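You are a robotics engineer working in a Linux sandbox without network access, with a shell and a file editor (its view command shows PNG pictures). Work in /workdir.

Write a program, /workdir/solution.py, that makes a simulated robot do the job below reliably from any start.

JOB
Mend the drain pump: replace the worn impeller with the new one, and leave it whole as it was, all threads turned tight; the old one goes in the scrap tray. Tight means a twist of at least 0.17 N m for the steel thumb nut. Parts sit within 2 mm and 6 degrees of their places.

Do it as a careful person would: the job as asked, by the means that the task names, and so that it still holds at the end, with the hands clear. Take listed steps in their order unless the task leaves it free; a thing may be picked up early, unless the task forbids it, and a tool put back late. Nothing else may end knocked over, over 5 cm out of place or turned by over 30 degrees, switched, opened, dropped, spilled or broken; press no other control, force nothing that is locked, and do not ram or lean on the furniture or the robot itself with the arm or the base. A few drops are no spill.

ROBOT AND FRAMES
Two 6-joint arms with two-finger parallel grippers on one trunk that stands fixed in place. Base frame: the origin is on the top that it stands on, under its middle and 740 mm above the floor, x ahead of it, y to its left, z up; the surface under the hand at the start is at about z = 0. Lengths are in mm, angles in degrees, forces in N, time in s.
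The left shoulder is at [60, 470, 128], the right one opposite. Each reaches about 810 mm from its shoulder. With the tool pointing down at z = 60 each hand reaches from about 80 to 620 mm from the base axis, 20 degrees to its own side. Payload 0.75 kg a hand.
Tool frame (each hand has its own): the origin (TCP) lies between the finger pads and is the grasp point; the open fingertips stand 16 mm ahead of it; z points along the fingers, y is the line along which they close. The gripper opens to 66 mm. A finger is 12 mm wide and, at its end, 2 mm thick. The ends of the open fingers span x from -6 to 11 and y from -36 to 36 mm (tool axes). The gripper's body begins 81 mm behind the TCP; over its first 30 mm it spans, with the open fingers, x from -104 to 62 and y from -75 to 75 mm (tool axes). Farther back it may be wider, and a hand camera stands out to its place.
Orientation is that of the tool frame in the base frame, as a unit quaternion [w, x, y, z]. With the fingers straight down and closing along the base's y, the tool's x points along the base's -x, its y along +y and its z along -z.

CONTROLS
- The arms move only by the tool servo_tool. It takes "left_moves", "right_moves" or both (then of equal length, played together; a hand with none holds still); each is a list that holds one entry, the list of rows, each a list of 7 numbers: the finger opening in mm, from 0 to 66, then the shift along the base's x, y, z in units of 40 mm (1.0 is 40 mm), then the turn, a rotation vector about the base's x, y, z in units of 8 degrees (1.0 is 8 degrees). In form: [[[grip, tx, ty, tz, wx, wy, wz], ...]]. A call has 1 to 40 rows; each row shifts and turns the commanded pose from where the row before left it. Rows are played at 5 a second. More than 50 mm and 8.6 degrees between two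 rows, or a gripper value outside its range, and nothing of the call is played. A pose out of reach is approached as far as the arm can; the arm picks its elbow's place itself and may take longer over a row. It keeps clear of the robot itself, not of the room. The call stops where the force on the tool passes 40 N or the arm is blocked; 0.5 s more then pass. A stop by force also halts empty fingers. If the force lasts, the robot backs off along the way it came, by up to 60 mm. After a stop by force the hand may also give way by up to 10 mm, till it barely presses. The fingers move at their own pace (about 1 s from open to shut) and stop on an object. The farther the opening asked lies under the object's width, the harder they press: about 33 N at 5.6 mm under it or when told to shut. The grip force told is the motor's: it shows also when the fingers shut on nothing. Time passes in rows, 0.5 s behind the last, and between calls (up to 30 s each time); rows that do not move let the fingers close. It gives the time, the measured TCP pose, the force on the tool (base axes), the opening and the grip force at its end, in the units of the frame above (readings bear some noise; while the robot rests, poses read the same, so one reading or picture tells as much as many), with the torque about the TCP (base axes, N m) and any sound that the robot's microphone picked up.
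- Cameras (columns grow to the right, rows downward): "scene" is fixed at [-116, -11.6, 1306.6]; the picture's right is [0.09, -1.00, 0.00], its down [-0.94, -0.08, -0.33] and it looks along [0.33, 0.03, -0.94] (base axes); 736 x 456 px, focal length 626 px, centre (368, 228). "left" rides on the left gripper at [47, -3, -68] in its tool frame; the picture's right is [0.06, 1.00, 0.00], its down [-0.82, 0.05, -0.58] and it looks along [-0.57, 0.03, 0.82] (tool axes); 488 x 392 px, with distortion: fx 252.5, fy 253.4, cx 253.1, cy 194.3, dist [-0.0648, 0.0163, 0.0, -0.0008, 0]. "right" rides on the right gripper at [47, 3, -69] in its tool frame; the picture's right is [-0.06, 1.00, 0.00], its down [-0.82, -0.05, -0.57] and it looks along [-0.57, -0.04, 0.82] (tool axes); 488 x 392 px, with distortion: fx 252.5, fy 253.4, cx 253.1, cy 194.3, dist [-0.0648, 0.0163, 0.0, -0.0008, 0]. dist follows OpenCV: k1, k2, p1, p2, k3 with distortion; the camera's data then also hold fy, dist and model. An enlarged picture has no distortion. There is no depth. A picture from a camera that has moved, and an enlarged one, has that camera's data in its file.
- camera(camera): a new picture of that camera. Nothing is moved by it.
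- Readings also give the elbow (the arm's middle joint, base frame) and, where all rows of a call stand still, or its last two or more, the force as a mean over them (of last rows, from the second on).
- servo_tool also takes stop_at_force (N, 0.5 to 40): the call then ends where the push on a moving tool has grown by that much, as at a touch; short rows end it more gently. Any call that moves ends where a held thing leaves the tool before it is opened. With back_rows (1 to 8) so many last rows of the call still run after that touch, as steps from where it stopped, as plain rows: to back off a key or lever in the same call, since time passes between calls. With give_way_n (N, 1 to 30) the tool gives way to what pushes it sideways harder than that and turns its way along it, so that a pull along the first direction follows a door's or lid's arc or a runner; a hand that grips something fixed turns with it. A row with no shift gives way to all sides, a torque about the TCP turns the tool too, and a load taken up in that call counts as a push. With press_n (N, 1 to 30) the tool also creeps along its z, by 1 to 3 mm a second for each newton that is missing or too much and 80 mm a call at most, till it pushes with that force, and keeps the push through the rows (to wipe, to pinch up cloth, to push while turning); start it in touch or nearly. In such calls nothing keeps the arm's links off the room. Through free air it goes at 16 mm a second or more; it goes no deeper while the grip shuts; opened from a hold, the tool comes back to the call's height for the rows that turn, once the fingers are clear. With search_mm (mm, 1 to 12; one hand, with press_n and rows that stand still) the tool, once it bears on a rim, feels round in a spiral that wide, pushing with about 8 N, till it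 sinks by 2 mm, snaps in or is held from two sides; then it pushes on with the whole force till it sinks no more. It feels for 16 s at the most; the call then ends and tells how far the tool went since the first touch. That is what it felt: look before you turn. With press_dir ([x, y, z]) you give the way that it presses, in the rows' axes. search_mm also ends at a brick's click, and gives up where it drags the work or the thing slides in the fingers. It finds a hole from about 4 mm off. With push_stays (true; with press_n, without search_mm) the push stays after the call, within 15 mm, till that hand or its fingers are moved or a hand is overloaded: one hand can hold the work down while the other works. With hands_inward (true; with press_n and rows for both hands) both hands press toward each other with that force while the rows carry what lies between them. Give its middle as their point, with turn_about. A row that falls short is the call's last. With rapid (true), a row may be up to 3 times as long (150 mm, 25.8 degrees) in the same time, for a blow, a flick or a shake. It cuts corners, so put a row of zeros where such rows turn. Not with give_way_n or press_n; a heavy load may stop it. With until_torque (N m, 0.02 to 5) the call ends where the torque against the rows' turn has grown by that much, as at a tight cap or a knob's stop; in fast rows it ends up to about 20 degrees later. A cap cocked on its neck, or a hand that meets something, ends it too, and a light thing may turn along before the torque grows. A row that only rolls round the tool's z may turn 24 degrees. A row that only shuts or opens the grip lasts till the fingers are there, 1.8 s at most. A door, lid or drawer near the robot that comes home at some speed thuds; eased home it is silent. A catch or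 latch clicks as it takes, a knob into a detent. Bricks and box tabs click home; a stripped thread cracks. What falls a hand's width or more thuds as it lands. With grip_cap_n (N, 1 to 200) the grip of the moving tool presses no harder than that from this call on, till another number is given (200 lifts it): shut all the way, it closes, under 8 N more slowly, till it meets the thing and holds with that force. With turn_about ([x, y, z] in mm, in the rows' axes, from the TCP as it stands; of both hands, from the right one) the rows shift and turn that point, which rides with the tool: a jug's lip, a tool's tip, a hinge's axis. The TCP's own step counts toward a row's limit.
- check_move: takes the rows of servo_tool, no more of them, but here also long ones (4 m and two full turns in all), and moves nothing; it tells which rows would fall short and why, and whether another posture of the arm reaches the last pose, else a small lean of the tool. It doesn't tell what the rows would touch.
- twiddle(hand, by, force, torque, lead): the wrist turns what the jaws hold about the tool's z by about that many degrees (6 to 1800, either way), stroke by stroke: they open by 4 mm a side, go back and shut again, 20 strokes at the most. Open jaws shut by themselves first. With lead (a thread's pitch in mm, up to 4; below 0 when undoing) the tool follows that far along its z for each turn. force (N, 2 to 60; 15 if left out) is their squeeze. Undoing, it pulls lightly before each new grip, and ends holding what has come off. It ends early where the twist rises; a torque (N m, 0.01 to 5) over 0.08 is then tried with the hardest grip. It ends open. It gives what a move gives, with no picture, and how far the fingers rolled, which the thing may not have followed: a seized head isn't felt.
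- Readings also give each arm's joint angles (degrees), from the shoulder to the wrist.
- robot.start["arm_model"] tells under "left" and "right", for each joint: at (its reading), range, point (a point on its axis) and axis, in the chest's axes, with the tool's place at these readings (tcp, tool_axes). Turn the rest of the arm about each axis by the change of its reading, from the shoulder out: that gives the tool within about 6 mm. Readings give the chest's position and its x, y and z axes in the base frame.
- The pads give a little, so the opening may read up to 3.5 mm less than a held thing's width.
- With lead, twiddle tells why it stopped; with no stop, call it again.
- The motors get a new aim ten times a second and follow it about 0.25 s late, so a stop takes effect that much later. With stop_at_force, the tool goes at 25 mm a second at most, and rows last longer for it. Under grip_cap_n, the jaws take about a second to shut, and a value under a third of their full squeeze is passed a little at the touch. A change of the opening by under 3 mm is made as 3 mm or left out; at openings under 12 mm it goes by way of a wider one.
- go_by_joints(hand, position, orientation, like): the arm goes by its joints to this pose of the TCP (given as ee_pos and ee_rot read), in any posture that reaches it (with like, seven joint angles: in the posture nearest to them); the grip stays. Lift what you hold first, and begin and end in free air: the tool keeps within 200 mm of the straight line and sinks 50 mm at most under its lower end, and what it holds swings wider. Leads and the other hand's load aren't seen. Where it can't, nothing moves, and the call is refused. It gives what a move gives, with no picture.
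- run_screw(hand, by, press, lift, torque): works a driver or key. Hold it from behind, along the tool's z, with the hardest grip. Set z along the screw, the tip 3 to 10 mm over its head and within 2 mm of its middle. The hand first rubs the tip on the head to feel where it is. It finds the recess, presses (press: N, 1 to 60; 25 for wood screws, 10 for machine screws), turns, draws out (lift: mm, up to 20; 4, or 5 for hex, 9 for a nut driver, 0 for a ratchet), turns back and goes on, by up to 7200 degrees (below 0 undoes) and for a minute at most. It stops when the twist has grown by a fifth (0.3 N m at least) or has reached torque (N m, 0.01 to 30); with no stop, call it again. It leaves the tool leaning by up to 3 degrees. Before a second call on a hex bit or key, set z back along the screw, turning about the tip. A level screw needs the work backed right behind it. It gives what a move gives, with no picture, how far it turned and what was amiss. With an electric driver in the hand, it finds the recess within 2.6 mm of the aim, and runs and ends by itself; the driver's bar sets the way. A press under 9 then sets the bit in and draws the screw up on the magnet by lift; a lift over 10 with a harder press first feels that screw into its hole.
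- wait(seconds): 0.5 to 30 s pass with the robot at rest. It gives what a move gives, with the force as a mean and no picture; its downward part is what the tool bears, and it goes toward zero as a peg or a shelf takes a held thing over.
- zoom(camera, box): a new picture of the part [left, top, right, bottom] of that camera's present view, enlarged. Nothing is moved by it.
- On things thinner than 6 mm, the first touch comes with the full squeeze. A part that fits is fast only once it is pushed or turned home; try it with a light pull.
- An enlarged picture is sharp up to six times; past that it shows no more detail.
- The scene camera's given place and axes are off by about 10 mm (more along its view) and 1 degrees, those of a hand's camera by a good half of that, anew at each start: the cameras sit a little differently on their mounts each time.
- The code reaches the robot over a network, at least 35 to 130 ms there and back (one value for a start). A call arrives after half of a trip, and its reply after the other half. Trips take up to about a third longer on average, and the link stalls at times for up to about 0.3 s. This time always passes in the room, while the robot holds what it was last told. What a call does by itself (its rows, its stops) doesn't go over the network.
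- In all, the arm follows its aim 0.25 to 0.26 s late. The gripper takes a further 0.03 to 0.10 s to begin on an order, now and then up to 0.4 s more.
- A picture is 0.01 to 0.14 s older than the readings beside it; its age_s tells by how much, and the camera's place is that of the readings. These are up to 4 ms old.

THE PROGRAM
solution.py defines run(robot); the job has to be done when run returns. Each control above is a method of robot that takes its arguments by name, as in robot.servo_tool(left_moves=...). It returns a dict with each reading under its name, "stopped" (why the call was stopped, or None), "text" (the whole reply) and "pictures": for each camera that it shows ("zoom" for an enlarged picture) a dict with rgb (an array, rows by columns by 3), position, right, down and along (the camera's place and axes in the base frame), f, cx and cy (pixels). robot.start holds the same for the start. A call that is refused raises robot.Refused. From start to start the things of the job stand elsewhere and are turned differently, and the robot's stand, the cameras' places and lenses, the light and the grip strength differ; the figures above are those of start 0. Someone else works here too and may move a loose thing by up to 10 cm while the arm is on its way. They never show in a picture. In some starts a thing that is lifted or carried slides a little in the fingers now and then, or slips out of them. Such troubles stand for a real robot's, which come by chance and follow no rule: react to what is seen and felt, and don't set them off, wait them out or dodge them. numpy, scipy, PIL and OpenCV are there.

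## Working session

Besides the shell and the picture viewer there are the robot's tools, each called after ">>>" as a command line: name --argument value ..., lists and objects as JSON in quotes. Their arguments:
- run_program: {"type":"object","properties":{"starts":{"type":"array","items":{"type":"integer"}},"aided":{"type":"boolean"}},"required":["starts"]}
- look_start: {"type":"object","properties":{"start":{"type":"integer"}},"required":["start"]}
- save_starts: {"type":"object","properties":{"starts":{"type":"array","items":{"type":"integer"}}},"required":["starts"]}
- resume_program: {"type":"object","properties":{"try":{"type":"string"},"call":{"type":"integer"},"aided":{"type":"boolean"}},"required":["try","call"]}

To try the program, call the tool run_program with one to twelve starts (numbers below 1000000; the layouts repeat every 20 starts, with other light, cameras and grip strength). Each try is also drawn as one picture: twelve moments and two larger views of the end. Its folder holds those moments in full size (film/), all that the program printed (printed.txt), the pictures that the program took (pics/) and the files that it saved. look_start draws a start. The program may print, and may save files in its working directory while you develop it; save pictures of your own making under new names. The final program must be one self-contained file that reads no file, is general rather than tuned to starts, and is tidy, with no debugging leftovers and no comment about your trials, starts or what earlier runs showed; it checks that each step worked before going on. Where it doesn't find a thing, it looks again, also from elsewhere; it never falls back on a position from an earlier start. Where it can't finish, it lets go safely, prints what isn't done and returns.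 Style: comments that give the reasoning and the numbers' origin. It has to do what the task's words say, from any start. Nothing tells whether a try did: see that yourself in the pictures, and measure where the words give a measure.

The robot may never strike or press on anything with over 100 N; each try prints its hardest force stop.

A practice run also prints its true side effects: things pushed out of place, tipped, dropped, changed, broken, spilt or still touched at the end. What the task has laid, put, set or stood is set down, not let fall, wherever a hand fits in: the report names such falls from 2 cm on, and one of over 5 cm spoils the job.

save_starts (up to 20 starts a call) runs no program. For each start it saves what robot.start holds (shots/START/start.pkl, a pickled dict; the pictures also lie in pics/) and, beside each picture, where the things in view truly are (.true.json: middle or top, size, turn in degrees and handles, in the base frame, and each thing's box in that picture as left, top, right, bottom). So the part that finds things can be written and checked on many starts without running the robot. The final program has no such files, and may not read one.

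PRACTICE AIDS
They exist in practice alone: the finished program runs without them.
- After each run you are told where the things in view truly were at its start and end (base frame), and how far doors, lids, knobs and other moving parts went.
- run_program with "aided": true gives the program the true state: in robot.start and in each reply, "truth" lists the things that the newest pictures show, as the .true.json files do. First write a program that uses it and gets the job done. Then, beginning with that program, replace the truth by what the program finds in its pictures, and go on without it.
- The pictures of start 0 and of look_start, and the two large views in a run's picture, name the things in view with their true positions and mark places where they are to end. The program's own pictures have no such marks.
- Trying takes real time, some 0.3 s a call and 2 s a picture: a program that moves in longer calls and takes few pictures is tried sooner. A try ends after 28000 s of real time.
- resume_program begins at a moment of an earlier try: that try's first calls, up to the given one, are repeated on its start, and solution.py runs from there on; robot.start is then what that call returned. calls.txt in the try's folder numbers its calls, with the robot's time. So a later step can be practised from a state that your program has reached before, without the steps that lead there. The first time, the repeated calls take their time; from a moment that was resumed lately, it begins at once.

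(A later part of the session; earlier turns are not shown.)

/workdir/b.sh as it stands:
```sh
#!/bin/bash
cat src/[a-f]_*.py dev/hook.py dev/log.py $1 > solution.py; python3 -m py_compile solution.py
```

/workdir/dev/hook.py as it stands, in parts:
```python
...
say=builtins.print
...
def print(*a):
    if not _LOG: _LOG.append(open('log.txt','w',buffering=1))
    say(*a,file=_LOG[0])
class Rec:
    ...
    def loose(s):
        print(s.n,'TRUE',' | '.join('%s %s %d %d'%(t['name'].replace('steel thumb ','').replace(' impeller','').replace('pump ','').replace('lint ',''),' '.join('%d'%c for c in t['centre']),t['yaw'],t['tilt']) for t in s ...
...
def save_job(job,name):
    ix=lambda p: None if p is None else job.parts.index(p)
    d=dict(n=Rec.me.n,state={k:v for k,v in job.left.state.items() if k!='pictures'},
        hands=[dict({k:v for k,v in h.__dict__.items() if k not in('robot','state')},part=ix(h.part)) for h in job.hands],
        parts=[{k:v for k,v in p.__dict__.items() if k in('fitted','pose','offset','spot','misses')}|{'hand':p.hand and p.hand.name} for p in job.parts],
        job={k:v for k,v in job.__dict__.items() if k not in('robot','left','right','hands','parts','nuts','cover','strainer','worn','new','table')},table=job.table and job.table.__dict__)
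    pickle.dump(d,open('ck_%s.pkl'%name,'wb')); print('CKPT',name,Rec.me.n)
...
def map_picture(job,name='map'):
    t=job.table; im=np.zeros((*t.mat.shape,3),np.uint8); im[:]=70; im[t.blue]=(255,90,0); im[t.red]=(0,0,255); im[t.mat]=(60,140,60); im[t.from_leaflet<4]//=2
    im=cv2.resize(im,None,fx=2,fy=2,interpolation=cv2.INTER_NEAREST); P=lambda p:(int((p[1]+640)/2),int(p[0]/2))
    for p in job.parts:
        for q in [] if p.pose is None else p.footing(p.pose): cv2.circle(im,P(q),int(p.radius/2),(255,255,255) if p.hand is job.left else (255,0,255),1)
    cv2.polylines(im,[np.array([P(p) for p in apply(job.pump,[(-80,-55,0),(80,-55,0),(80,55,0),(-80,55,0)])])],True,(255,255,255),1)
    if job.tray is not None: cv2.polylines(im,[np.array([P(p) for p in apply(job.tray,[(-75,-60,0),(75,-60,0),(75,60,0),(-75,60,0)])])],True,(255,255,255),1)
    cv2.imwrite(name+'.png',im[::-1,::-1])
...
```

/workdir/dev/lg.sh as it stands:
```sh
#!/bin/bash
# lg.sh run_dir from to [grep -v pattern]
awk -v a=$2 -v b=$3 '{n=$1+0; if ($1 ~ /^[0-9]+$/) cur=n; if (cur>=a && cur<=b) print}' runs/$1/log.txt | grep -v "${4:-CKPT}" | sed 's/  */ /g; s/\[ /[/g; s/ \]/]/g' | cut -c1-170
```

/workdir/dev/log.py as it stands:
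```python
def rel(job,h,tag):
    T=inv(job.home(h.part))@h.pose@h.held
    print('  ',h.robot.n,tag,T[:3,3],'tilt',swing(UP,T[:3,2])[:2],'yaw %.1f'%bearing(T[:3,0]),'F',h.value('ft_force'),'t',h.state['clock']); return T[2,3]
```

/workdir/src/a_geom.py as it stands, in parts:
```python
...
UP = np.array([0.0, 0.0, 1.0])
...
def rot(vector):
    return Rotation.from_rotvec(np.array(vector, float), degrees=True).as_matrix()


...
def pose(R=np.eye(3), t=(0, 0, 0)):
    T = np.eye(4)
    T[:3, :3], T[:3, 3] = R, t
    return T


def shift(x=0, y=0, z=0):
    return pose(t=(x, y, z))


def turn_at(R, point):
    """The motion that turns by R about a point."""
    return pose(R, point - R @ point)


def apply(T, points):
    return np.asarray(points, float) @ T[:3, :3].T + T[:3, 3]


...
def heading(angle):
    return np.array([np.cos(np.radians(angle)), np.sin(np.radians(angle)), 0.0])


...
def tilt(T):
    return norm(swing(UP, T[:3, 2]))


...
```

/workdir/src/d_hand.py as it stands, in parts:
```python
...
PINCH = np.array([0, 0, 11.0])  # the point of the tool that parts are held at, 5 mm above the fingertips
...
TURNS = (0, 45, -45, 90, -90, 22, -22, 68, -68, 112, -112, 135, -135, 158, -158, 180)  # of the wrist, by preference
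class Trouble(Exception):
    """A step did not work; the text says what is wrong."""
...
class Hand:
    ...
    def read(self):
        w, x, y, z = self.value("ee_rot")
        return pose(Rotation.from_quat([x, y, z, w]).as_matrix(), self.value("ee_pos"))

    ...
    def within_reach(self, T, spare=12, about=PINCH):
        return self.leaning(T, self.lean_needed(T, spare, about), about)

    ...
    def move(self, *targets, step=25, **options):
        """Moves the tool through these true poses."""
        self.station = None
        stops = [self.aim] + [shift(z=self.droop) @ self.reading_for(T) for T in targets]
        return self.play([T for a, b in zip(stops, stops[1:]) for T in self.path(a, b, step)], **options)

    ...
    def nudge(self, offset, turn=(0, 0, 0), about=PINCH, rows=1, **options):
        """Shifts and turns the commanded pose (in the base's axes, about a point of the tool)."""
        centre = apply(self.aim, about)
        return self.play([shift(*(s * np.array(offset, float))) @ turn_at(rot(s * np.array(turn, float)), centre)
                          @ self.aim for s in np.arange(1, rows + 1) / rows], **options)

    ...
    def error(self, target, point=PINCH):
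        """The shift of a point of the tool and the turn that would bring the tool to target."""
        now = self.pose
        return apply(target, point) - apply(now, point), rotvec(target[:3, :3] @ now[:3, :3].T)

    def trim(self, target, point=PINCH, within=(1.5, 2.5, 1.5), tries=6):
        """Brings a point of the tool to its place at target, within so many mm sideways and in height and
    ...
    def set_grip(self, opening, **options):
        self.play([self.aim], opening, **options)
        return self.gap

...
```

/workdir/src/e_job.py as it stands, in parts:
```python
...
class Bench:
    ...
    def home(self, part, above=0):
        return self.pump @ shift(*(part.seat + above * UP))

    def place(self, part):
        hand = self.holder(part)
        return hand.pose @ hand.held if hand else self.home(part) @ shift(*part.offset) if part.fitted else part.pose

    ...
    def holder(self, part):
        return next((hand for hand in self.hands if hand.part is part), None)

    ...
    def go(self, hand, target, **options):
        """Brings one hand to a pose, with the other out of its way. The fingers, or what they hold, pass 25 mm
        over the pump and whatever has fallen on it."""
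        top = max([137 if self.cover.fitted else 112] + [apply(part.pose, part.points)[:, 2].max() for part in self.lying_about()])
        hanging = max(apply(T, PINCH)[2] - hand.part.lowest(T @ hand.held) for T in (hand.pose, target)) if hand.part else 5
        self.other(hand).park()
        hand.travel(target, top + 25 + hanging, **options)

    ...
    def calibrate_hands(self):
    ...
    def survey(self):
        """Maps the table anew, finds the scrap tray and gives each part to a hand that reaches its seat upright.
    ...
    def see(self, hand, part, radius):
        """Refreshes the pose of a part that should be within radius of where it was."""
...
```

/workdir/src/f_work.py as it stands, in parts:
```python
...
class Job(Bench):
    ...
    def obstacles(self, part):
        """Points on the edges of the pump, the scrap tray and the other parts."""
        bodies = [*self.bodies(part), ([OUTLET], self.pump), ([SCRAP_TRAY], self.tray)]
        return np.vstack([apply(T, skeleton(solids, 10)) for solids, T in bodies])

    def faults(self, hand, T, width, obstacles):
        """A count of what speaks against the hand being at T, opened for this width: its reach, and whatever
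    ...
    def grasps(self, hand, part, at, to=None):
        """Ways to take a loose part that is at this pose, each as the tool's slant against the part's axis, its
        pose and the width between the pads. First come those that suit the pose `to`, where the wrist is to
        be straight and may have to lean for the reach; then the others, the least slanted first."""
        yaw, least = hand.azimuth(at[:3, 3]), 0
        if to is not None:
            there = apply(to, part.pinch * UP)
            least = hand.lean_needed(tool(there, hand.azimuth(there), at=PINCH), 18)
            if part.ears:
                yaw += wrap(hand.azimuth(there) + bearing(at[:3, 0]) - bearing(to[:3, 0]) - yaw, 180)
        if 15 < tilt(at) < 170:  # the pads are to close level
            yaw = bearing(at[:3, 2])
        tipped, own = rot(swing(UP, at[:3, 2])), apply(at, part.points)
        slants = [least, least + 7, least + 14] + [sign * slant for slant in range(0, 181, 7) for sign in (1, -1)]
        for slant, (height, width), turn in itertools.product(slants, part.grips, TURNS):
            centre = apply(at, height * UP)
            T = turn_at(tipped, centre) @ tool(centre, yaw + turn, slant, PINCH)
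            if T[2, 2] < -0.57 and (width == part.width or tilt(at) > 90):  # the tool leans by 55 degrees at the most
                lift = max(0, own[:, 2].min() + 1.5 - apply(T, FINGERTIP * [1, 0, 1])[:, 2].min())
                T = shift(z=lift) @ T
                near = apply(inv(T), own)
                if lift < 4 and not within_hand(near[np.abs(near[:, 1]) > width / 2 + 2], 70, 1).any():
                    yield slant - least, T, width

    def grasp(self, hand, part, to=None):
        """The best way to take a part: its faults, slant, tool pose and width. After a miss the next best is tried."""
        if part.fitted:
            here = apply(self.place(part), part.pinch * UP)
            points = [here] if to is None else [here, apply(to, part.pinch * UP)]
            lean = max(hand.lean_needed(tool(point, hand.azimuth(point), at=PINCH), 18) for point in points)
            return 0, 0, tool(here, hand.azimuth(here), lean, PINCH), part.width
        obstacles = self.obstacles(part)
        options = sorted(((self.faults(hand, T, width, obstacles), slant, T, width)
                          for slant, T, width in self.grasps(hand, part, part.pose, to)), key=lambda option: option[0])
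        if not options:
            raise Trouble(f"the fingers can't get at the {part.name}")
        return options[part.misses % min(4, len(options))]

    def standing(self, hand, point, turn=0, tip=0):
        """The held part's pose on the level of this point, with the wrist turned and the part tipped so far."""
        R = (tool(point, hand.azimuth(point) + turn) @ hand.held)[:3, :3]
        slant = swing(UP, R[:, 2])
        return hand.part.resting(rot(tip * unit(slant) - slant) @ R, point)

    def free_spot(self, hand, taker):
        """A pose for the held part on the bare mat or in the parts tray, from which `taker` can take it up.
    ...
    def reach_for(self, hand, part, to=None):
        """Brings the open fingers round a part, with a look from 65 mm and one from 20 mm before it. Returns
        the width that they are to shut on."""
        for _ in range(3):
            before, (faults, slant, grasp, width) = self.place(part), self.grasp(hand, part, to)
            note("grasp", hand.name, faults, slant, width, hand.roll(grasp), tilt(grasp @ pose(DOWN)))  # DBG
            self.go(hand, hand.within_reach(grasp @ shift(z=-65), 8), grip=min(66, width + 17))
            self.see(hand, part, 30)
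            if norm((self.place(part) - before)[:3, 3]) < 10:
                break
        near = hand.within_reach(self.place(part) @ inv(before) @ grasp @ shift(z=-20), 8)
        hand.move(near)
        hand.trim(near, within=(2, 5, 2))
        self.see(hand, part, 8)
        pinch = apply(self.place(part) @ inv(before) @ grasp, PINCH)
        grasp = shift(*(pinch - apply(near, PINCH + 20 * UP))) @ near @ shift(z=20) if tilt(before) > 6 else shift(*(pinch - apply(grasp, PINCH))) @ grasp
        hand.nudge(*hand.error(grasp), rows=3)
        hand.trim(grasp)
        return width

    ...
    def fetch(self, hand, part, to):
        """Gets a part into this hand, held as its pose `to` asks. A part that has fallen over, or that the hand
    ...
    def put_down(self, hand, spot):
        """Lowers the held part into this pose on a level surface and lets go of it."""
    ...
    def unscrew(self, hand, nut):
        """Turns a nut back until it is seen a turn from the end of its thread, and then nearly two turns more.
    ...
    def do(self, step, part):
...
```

```bash
cd /workdir && cat > dev/ed.py <<'E'
def sub(f,a,b):
    f='/workdir/'+f; s=open(f).read(); assert s.count(a)==1,(f,a[:60],s.count(a)); open(f,'w').write(s.replace(a,b))
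def between(f,a,b,new):
    f='/workdir/'+f; s=open(f).read(); assert s.count(a)==1,(f,a[:60],s.count(a)); i=s.index(a); j=s.index(b,i+1); open(f,'w').write(s[:i]+new+s[j:])
E
python3 - <<'E'
exec(open('/workdir/dev/ed.py').read())
f='src/f_work.py'
between(f,"        near = hand.within_reach(self.place(part) @ inv(before)","        hand.nudge(*hand.error(grasp), rows=3)",'''        pinch = apply(inv(before) @ grasp, PINCH)

        def followed():
            return shift(*(apply(self.place(part), pinch) - apply(before, pinch))) @ grasp
        near = hand.within_reach(followed() @ shift(z=-20), 8)
        hand.move(near)
        hand.trim(near, within=(2, 5, 2))
        self.see(hand, part, 8)
''')
sub(f,"        hand.nudge(*hand.error(grasp), rows=3)\n        hand.trim(grasp)\n","        hand.nudge(*hand.error(followed()), rows=3)\n        hand.trim(followed())\n")
sub(f,"(width == part.width or tilt(at) > 90)","(width == part.width or tilt(at) > 135)")
between(f,"        obstacles = self.obstacles(part)\n        options = sorted","    def standing(",'''        obstacles, options = self.obstacles(part), []
        for slant, T, width in self.grasps(hand, part, part.pose, to):
            options.append((self.faults(hand, T, width, obstacles), slant, T, width))
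            if sum(option[0] == 0 for option in options) > part.misses:
                break
        if not options:
            raise Trouble(f"the fingers can't get at the {part.name}")
        return sorted(options, key=lambda option: option[0])[min(part.misses, len(options) - 1)]

''')
E
cat > dev/drop.py <<'E'
def toss(job, part, rng, on_pump):
    hand = job.holder(part)
    for _ in range(300):
        if on_pump:
            point = job.home(part)[:3, 3] * [1, 1, 0] + heading(rng.uniform(0, 360)) * rng.uniform(5, 30) + ((140 if job.cover.fitted else 115) + 15) * UP
            T, angle = job.standing(hand, point) @ inv(hand.held), rng.uniform(0, 15)
        else:
            if _ == 0: spot = job.free_spot(hand, hand)
            T, angle = shift(z=rng.uniform(70, 130)) @ job.standing(hand, spot[:3, 3], rng.choice(TURNS)) @ inv(hand.held), rng.uniform(55, 80)
        T = turn_at(rot(T[:3, 1] * rng.choice([-1, 1]) * angle), apply(T, PINCH)) @ T
        if not job.faults(hand, T, hand.width, job.obstacles(part)): break
    job.go(hand, T)
    part.pose, hand.part = job.place(part), None
    hand.set_grip(66); hand.set_grip(60)
    print('TOSSED', part.name, on_pump, angle, part.pose[:3, 3], Rec.me.n)
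def exercise(job, part, rng, kinds):
    for kind in kinds:
        state = {'tossed': False}
        def step(part):
            if part.fitted and part in job.nuts and part.rise < 5: job.unscrew(part.hand, part)
            job.fetch(part.hand, part, job.home(part, part.entry + 5))
            if not state['tossed']:
                state['tossed'] = True; toss(job, part, rng, kind); raise Trouble('tossed')
            Rec.me.loose(); print('GOT', part.name, Rec.me.n)
            job.put_down(part.hand, job.free_spot(part.hand, part.hand))
        job.do(step, part)
@guarded
def run(robot):
    seed = int(abs(robot.start['left_ee_pos'][0]) * 1000); rng = np.random.default_rng(seed)
    robot = Rec(robot); job = Job(robot); t0 = time.time()
    try:
        job.calibrate_hands(); job.survey(); map_picture(job); job.do(job.find_spare, job.new)
        PLAN(job, rng)
        say('DONE')
    except Trouble as e: say('TROUBLE', e, robot.n); print('TROUBLE', e); save_job(job, 'end')
    print('real', time.time() - t0)
E
cat > dev/d1.py <<'E'
def PLAN(job, rng):
    exercise(job, job.new, rng, [0, 0])
    exercise(job, job.nuts[0], rng, [0, 0, 0])
E
./b.sh "dev/drop.py dev/d1.py"
```

```text
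(no output)
```

>>> run_program --starts '[12,9,13]' --aided true

```text
start 12: the program ran to its end; ended at 944 s after 622 calls; force stops 2, the hardest at 45 N; side effects: none; picture: runs/033_start12/film.png
truly, at the start (base frame, mm): pump motor middle [244.0, 44.0, 56.0], turned -156.0 degrees; new impeller middle [347.0, 300.0, 18.0], turned -89.0 degrees; lint strainer middle [243.0, 47.0, 95.0], turned -156.0 degrees; pump cover middle [243.0, 47.0, 113.0], turned -156.0 degrees; steel thumb nut middle [298.0, 72.0, 103.0], turned -156.0 degrees; steel thumb nut middle [188.0, 23.0, 103.0], turned -156.0 degrees; scrap tray top [330.0, -272.0, 4.0], turned -89.0 degrees; scrap tray middle [330.0, -272.0, 18.0], turned -89.0 degrees; pump leaflet middle [562.0, -23.0, 133.0], turned -104.0 degrees; pump parts tray middle [336.0, 360.0, 8.0], turned -89.0 degrees
truly, at the end (base frame, mm): pump motor middle [245.0, 46.0, 56.0], turned -155.0 degrees; new impeller middle [191.0, 144.0, 14.0], turned 124.0 degrees; lint strainer middle [243.0, 49.0, 95.0], turned -155.0 degrees; pump cover middle [243.0, 49.0, 113.0], turned -155.0 degrees; steel thumb nut middle [558.0, 354.0, 9.0], turned -20.0 degrees; steel thumb nut middle [189.0, 24.0, 103.0], turned -155.0 degrees; scrap tray top [330.0, -272.0, 4.0], turned -89.0 degrees; pump parts tray middle [338.0, 362.0, 8.0], turned -88.0 degrees; scrap tray middle [330.0, -272.0, 18.0], turned -89.0 degrees; pump leaflet middle [562.0, -23.0, 133.0], turned -104.0 degrees
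MISHAP 66 tossed do>step
MISHAP 128 tossed do>step
MISHAP 151 the new impeller is not where it was do>step>fetch>take>reach_for>see
MISHAP 175 the new impeller is not where it was do>step>fetch>take>reach_for>see
MISHAP 296 tossed do>step
MISHAP 402 tossed do>step
MISHAP 492 tossed do>step
n step
  File "solution.py", line 1417, in fetch
  File "solution.py", line 1391, in take
  File "solution.py", line 1383, in reach_for
  File "solution.py", line 764, in trim
  File "solution.py", line 718, in nudge
  File "solution.py", line 660, in play
  File "solution.py", line 646, in call
  File "solution.py", line 1735, in f
Refused: row 1 steps farther than a row can; nothing moved

start 9: the program ran to its end; ended at 322 s after 180 calls; force stops 0; side effects: none; picture: runs/033_start9/film.png
truly, at the start (base frame, mm): pump motor middle [312.0, 50.0, 56.0], turned -109.0 degrees; new impeller middle [307.0, 282.0, 18.0], turned -90.0 degrees; lint strainer middle [308.0, 51.0, 95.0], turned -109.0 degrees; pump cover middle [308.0, 51.0, 113.0], turned -109.0 degrees; steel thumb nut middle [328.0, 108.0, 103.0], turned -109.0 degrees; steel thumb nut middle [289.0, -6.0, 103.0], turned -109.0 degrees; scrap tray top [262.0, -210.0, 4.0], turned -99.0 degrees; scrap tray middle [262.0, -210.0, 18.0], turned -99.0 degrees; pump leaflet middle [558.0, -10.0, 133.0], turned -86.0 degrees; pump parts tray middle [297.0, 342.0, 8.0], turned -90.0 degrees
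truly, at the end (base frame, mm): pump motor middle [312.0, 50.0, 56.0], turned -109.0 degrees; new impeller middle [162.0, 145.0, 14.0], turned -148.0 degrees; lint strainer middle [308.0, 51.0, 95.0], turned -109.0 degrees; pump cover middle [308.0, 51.0, 113.0], turned -109.0 degrees; steel thumb nut middle [328.0, 108.0, 103.0], turned -109.0 degrees; steel thumb nut middle [289.0, -6.0, 103.0], turned -109.0 degrees; scrap tray top [262.0, -210.0, 4.0], turned -99.0 degrees; pump parts tray middle [297.0, 342.0, 8.0], turned -90.0 degrees; scrap tray middle [262.0, -210.0, 18.0], turned -99.0 degrees
MISHAP 60 tossed do>step
MISHAP 80 the new impeller is not where it was do>step>fetch>take>reach_for>see
MISHAP 100 the new impeller is not where it was do>step>fetch>take>reach_for>see
MISHAP 120 the new impeller is not where it was do>step>fetch>take>reach_for>see
MISHAP 140 the new impeller is not where it was do>step>fetch>take>reach_for>see
MISHAP 160 the new impeller is not where it was do>step>fetch>take>reach_for>see
MISHAP 180 the new impeller is not where it was do>step>fetch>take>reach_for>see
TROUBLE the new impeller is not where it was 180

start 13: the program ran to its end; ended at 1678 s after 1125 calls; force stops 0; side effects: none; picture: runs/033_start13/film.png
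truly, at the start (base frame, mm): pump motor middle [224.0, -141.0, 56.0], turned -61.0 degrees; new impeller middle [306.0, 217.0, 18.0], turned -90.0 degrees; lint strainer middle [221.0, -143.0, 95.0], turned -61.0 degrees; pump cover middle [221.0, -143.0, 113.0], turned -61.0 degrees; steel thumb nut middle [192.0, -90.0, 103.0], turned -61.0 degrees; steel thumb nut middle [250.0, -195.0, 103.0], turned -61.0 degrees; scrap tray top [272.0, -342.0, 4.0], turned -88.0 degrees; pump parts tray middle [297.0, 277.0, 8.0], turned -90.0 degrees; scrap tray middle [272.0, -342.0, 18.0], turned -88.0 degrees; pump leaflet middle [509.0, -129.0, 133.0], turned -75.0 degrees
truly, at the end (base frame, mm): pump motor middle [222.0, -141.0, 56.0], turned -60.0 degrees; new impeller middle [359.0, -227.0, 14.0], turned 48.0 degrees; pump cover middle [219.0, -143.0, 113.0], turned -60.0 degrees; steel thumb nut middle [410.0, -369.0, 9.0], turned -106.0 degrees; steel thumb nut middle [249.0, -195.0, 103.0], turned -60.0 degrees; scrap tray top [272.0, -342.0, 4.0], turned -88.0 degrees; scrap tray middle [272.0, -342.0, 18.0], turned -88.0 degrees; pump leaflet middle [509.0, -129.0, 133.0], turned -75.0 degrees; pump parts tray middle [297.0, 277.0, 8.0], turned -90.0 degrees
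MISHAP 91 tossed do>step
MISHAP 116 the new impeller is not where it was do>step>fetch>take>reach_for>see
MISHAP 191 tossed do>step
MISHAP 322 the new impeller can't be brought into the right hand do>step>fetch
MISHAP 467 the new impeller can't be brought into the right hand do>step>fetch
MISHAP 589 tossed do>step
MISHAP 643 the thumb nut is not where it was do>step>fetch>take>reach_for>see
MISHAP 730 tossed do>step
MISHAP 752 the thumb nut is not where it was do>step>fetch>take>reach_for>see
MISHAP 774 the thumb nut is not where it was do>step>fetch>take>reach_for>see
MISHAP 816 the thumb nut has left the fingers do>step>fetch>put_down>nudge>play
MISHAP 852 the thumb nut is not where it was do>step>put_down>see
MISHAP 970 tossed do>step
MISHAP 996 the thumb nut is not where it was do>step>fetch>take>reach_for>see
MISHAP 1040 the thumb nut is not where it was left do>step>fetch>put_down
MISHAP 1082 the fingers miss the thumb nut do>step>fetch>take
DONE
```

```bash
cd /workdir; F="CKPT\|trim\|turn\|tray \[\|plan\|found\| pump 0\|fitted"; dev/lg.sh 033_start9 42 100 "$F" | sed 's/| strainer.*//' | cut -c1-150; echo ---12; dev/lg.sh 033_start12 60 215 "$F" | sed 's/| strainer.*//' | cut -c1-150 | head -90
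```

```text
42 TRUE new 307 282 18 -90 0 
45 TRUE new 307 282 18 -90 0 | cover 308 51 113 -109 0 | nut 328 108 103 -109 0 | nut 289 -6 103 -109 0
45 77 seek new impeller [301.01 287.06 0.] [298.1 287.21 23.63] 1.63 22.8 [(1, 35), (1, 36), (23, 39), (18, 34), (11, 21), (123, 36), (123, 35), (124,
47 TRUE new 307 282 18 -90 0 | cover 308 51 113 -109 0 | nut 328 108 103 -109 0 | nut 289 -6 103 -109 0
47 80 seek new impeller [298.1 287.21 1.63] [301.85 282.43 18.24] 4.01 0.19 [(0, 56), (0, 43), (0, 54), (17, 22)]
47 80 grasp left 0 0 15 0.0 0.0
49 84 loose new impeller 0.88 [300.98 282.6 5.72] [-0.87 0.17 1.64] 0.04
52 86 loose new impeller 0.9 [301.21 282.62 5.5] [0.24 0.02 -0.22] 0.05
57 91 held 0.85 [-0.16 -0.78 11.23] [0.04 0.08 -0.]
57 TRUE new 301 285 35 -90 1 | cover 308 51 113 -109 0 | nut 328 108 103 -109 0 | nut 289 -6 103 -109 0
57 91 spot [224. 144. 0.] 0 25 0.09 -68.05
TOSSED new impeller 0 66.33131918664853 [207.53 135.24 91.27] 60
MISHAP 60 tossed do>step
60 TRUE new 162 145 14 -148 128 | cover 308 51 113 -109 0 | nut 328 108 103 -109 0 | nut 289 -6 103 -109 0
73 TRUE new 162 145 14 -148 128 
76 TRUE new 162 145 14 -148 128 
76 129 seek new impeller [154.15 151.01 0.] [156.67 145.72 16.25] 1.94 130.72 [(131, 34), (131, 33), (131, 32), (166, 23), (166, 24)]
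78 TRUE new 162 145 14 -148 128 
78 132 seek new impeller [156.67 145.72 1.94] [152.33 156.75 15.08] 0.04 170.33 [(125, 50), (125, 50), (125, 48), (170, 55), (170, 54), (178, 17)]
78 132 grasp left 0 -126 46 125.43 47.53
80 137 loose new impeller 0.32 [166.57 128. 33.04] [13.56 -26.46 4.02] 171.49
MISHAP 80 the new impeller is not where it was do>step>fetch>take>reach_for>see
80 TRUE new 162 145 14 -148 128 
93 TRUE new 162 145 14 -148 128 
96 TRUE new 162 145 14 -148 128 
96 162 seek new impeller [156.35 149.95 0.] [152.06 157.07 13.71] -1.12 172.6 [(130, 32), (130, 31), (130, 32), (173, 45), (173, 46), (173, 47)]
98 TRUE new 162 145 14 -148 128 
98 165 seek new impeller [152.06 157.07 0.] [152.95 154.68 12.87] -1.37 179.14 [(129, 42), (129, 40), (129, 42), (179, 62), (179, 60), (179, 60)]
98 165 grasp left 0 133 46 -45.89 46.15
100 173 loose new impeller 0.38 [147.06 149.63 28.09] [-6.09 -4.99 1.07] 179.25
MISHAP 100 the new impeller is not where it was do>step>fetch>take>reach_for>see
100 TRUE new 162 145 14 -148 128 
---12
63 103 held 0.81 [-0.17 -0.57 10.43] [0.11 -0.41 0.]
63 TRUE new 342 303 33 -88 1 
63 103 spot [192. 144. 0.] 0 25 0.43 89.3
 [65 servo_tool] heard: thud
TOSSED new impeller 0 61.087610670393545 [180.96 131.81 122.02] 66
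MISHAP 66 tossed do>step
66 TRUE new 97 32 14 -116 0 
79 TRUE new 97 32 14 -116 0 
82 TRUE new 97 32 14 -116 0 
82 137 seek new impeller [115.4 40.67 0.] [100.28 37.15 15.14] 0.7 0.73 [(1, 30), (1, 30), (33, 11), (31, 15), (19, 12), (121, 8), (120, 11), (175, 20
84 TRUE new 97 32 14 -116 0 
84 141 seek new impeller [100.28 37.15 0.99] [100.19 37.56 15.61] 1.42 0.11 [(0, 82), (0, 82)]
84 141 grasp left 88 -28 15 127.02 28.0
86 149 loose new impeller 0.93 [101.13 36.79 1.52] [0.94 -0.78 0.05] 0.21
90 152 loose new impeller 0.93 [101.27 36.56 0.68] [0.14 -0.23 -0.84] 0.38
94 157 held 0.93 [0.59 0.57 10.85] [0.08 -28.22 0.]
94 TRUE new 96 35 30 -116 1 
94 157 spot [192. 144. 0.] 0 25 28.22 56.35
96 161 held 0.87 [-0.04 -0. 11.12] [0.1 -28.09 0.]
97 162 down 10.88 [0.6 0.2 0.9]
98 163 down 1.68 [0.3 1.2 6.1]
99 164 down 1.7 [1.1 3. 12.]
102 167 loose new impeller 0.89 [190.16 147.52 2.3] [-1.64 4.48 2.3] 0.19
102 167 grasp left 0 0 15 90.0 0.0
104 170 loose new impeller 0.92 [188.68 148.13 2.1] [-1.47 0.61 -0.2] 0.27
106 172 loose new impeller 0.87 [188.91 148.14 1.55] [0.23 0.02 -0.54] 0.24
110 176 held 0.79 [0.06 0.66 10.54] [0.12 0.06 -0.]
110 TRUE new 184 151 30 -168 2 
GOT new impeller 110
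110 TRUE new 184 151 30 -168 2 
110 176 spot [192. 144. 0.] 0 25 0.14 90.16
112 178 held 0.78 [-0.02 -0.01 11.06] [0.12 0. -0.]
113 179 down 11.42 [1.2 0.5 1.]
114 180 down 1.8 [-1. 0.6 9.4]
117 183 loose new impeller 0.84 [190.74 143.98 1.56] [-0.59 1.28 1.56] 0.27
117 183 grasp left 0 0 15 90.0 0.0
119 186 loose new impeller 0.92 [190.4 144.06 1.92] [-0.34 0.08 0.36] 0.25
121 187 loose new impeller 0.87 [190.84 144.44 1.58] [0.44 0.38 -0.34] 0.22
125 192 held 0.8 [0.08 -0.24 10.72] [-0.13 0.12 0.]
125 TRUE new 186 146 30 -168 2 
125 192 spot [192. 144. 0.] 0 25 0.18 90.1
 [127 servo_tool] heard: thud
TOSSED new impeller 0 72.9197988089778 [177.53 132.13 107.52] 128
MISHAP 128 tossed do>step
128 TRUE new 37 92 14 3 128 
141 TRUE new 37 92 14 3 128 
144 TRUE new 37 92 14 3 128 
144 225 seek new impeller [33.15 94.25 0.] [40.12 94.95 13.89] -0.11 127.02 [(27, 6), (127, 27)]
146 TRUE new 37 92 14 3 128 
146 229 seek new impeller [40.12 94.95 0.] [41.13 95.91 12.66] -1.33 126.94 [(127, 93)]
146 229 grasp left 40 -98 15 -78.86 35.17
148 234 loose new impeller 0.79 [40.13 84.39 22.24] [0.49 -0.31 1.07] 127.79
151 236 loose new impeller 0.56 [40.82 84.65 23.15] [0.69 0.26 0.91] 130.9
MISHAP 151 the new impeller is not where it was do>step>fetch>take>reach_for>see
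151 TRUE new 37 92 14 3 128 
164 TRUE new 37 92 14 3 128 
167 TRUE new 37 92 14 3 128 
167 263 seek new impeller [40.79 89.83 0.] [39.91 96.33 12.97] -1.01 126.84 [(127, 81), (131, 38)]
169 TRUE new 37 92 14 3 128 
169 266 seek new impeller [39.91 96.33 0.] [40.81 96.13 12.41] -1.58 126.95 [(127, 95)]
169 266 grasp left 40 -98 15 -79.0 35.17
171 271 loose new impeller 0.79 [40.26 84.27 21.75] [0.95 -0.66 0.83] 127.0
175 274 loose new impeller 0.49 [41.47 84.73 23.07] [1.21 0.46 1.32] 130.3
MISHAP 175 the new impeller is not where it was do>step>fetch>take>reach_for>see
175 TRUE new 37 92 14 3 128 
188 TRUE new 37 92 14 3 128 
191 TRUE new 37 92 14 3 128 
191 301 seek new impeller [41.17 89.8 0.] [40.02 96.51 13.22] -0.75 126.76 [(127, 76), (131, 36)]
193 TRUE new 37 92 14 3 128 
193 304 seek new impeller [40.02 96.51 0.] [40.66 95.97 12.45] -1.55 126.97 [(127, 92)]
193 304 grasp left 40 -98 15 -79.0 35.19
195 308 loose new impeller 0.78 [40.56 84.61 22.64] [1.39 -0.16 1.68] 128.04
197 310 loose new impeller 0.63 [39.99 83.85 21.26] [-0.56 -0.76 -1.38] 127.61
 [199 servo_tool] stops so far: 1, the hardest at 45 N | stopped in row 1 (left hand): the force on the tool passed its limit at 45 N (the readings ar
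 [200 servo_tool] stops so far: 1, the hardest at 45 N
 [201 servo_tool] stops so far: 1, the hardest at 45 N
 [202 servo_tool] stops so far: 2, the hardest at 45 N | stopped in row 1 (left hand): the force on the tool passed its limit at 41 N (the readings ar
 [203 servo_tool] stops so far: 2, the hardest at 45 N
 [204 servo_tool] stops so far: 2, the hardest at 45 N
 [205 servo_tool] stops so far: 2, the hardest at 45 N
 [206 servo_tool] stops so far: 2, the hardest at 45 N
207 319 held 0.57 [-3.82 -0.09 8.85] [3.76 -111.97 0.]
207 TRUE new 39 93 28 1 130 
207 319 spot [384.77 122.81 17.71] 50 50 96.8 68.75
 [208 servo_tool] stops so far: 2, the hardest at 45 N
 [209 go_by_joints] stops so far: 2, the hardest at 45 N
210 329 held 0.5 [-4. -0.2 9.06] [6.33 -111.28 0.]
 [211 servo_tool] stops so far: 2, the hardest at 45 N
211 330 down 10.64 [0.3 0.8 2.]
 [212 servo_tool] stops so far: 2, the hardest at 45 N
```

```bash
cd /workdir && ls && wc -l src/*.py dev/*.py && cat b.sh
```

```text
__pycache__
b.sh
dev
m1.png
m2.png
old
pics
runs
shots
solution.py
src
start0
    82 src/a_geom.py
   114 src/b_models.py
   293 src/c_vision.py
   387 src/d_hand.py
   385 src/e_job.py
   449 src/f_work.py
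    24 dev/a3.py
    36 dev/a4.py
    42 dev/base.py
    21 dev/c1.py
    10 dev/c2.py
     3 dev/d1.py
    36 dev/drop.py
    20 dev/e1.py
    28 dev/e10.py
     8 dev/e11.py
    13 dev/e12.py
    14 dev/e13.py
    11 dev/e14.py
    13 dev/e15.py
    15 dev/e16.py
    28 dev/e17.py
    20 dev/e18.py
    24 dev/e19.py
    24 dev/e2.py
    12 dev/e20.py
    28 dev/e3.py
    29 dev/e4.py
    42 dev/e5.py
    23 dev/e6.py
    23 dev/e7.py
    26 dev/e8.py
    12 dev/e9.py
     4 dev/ed.py
    47 dev/f1.py
    51 dev/f2.py
    22 dev/f3.py
     6 dev/full.py
    29 dev/g1.py
    10 dev/g2.py
    36 dev/geofit.py
    93 dev/hook.py
    22 dev/k1.py
    18 dev/kin.py
    28 dev/lay.py
    63 dev/lib.py
     3 dev/log.py
    25 dev/models.py
    12 dev/mont.py
     5 dev/off.py
    23 dev/prof.py
     8 dev/prof2.py
    19 dev/t1.py
    15 dev/t10.py
    10 dev/t2.py
     8 dev/t3.py
    21 dev/t4.py
     8 dev/t5.py
     7 dev/t6.py
    11 dev/t7.py
    15 dev/t8.py
    14 dev/t9.py
   126 dev/vis.py
  3054 total
#!/bin/bash
cat src/[a-f]_*.py dev/hook.py dev/log.py $1 > solution.py; python3 -m py_compile solution.py
```

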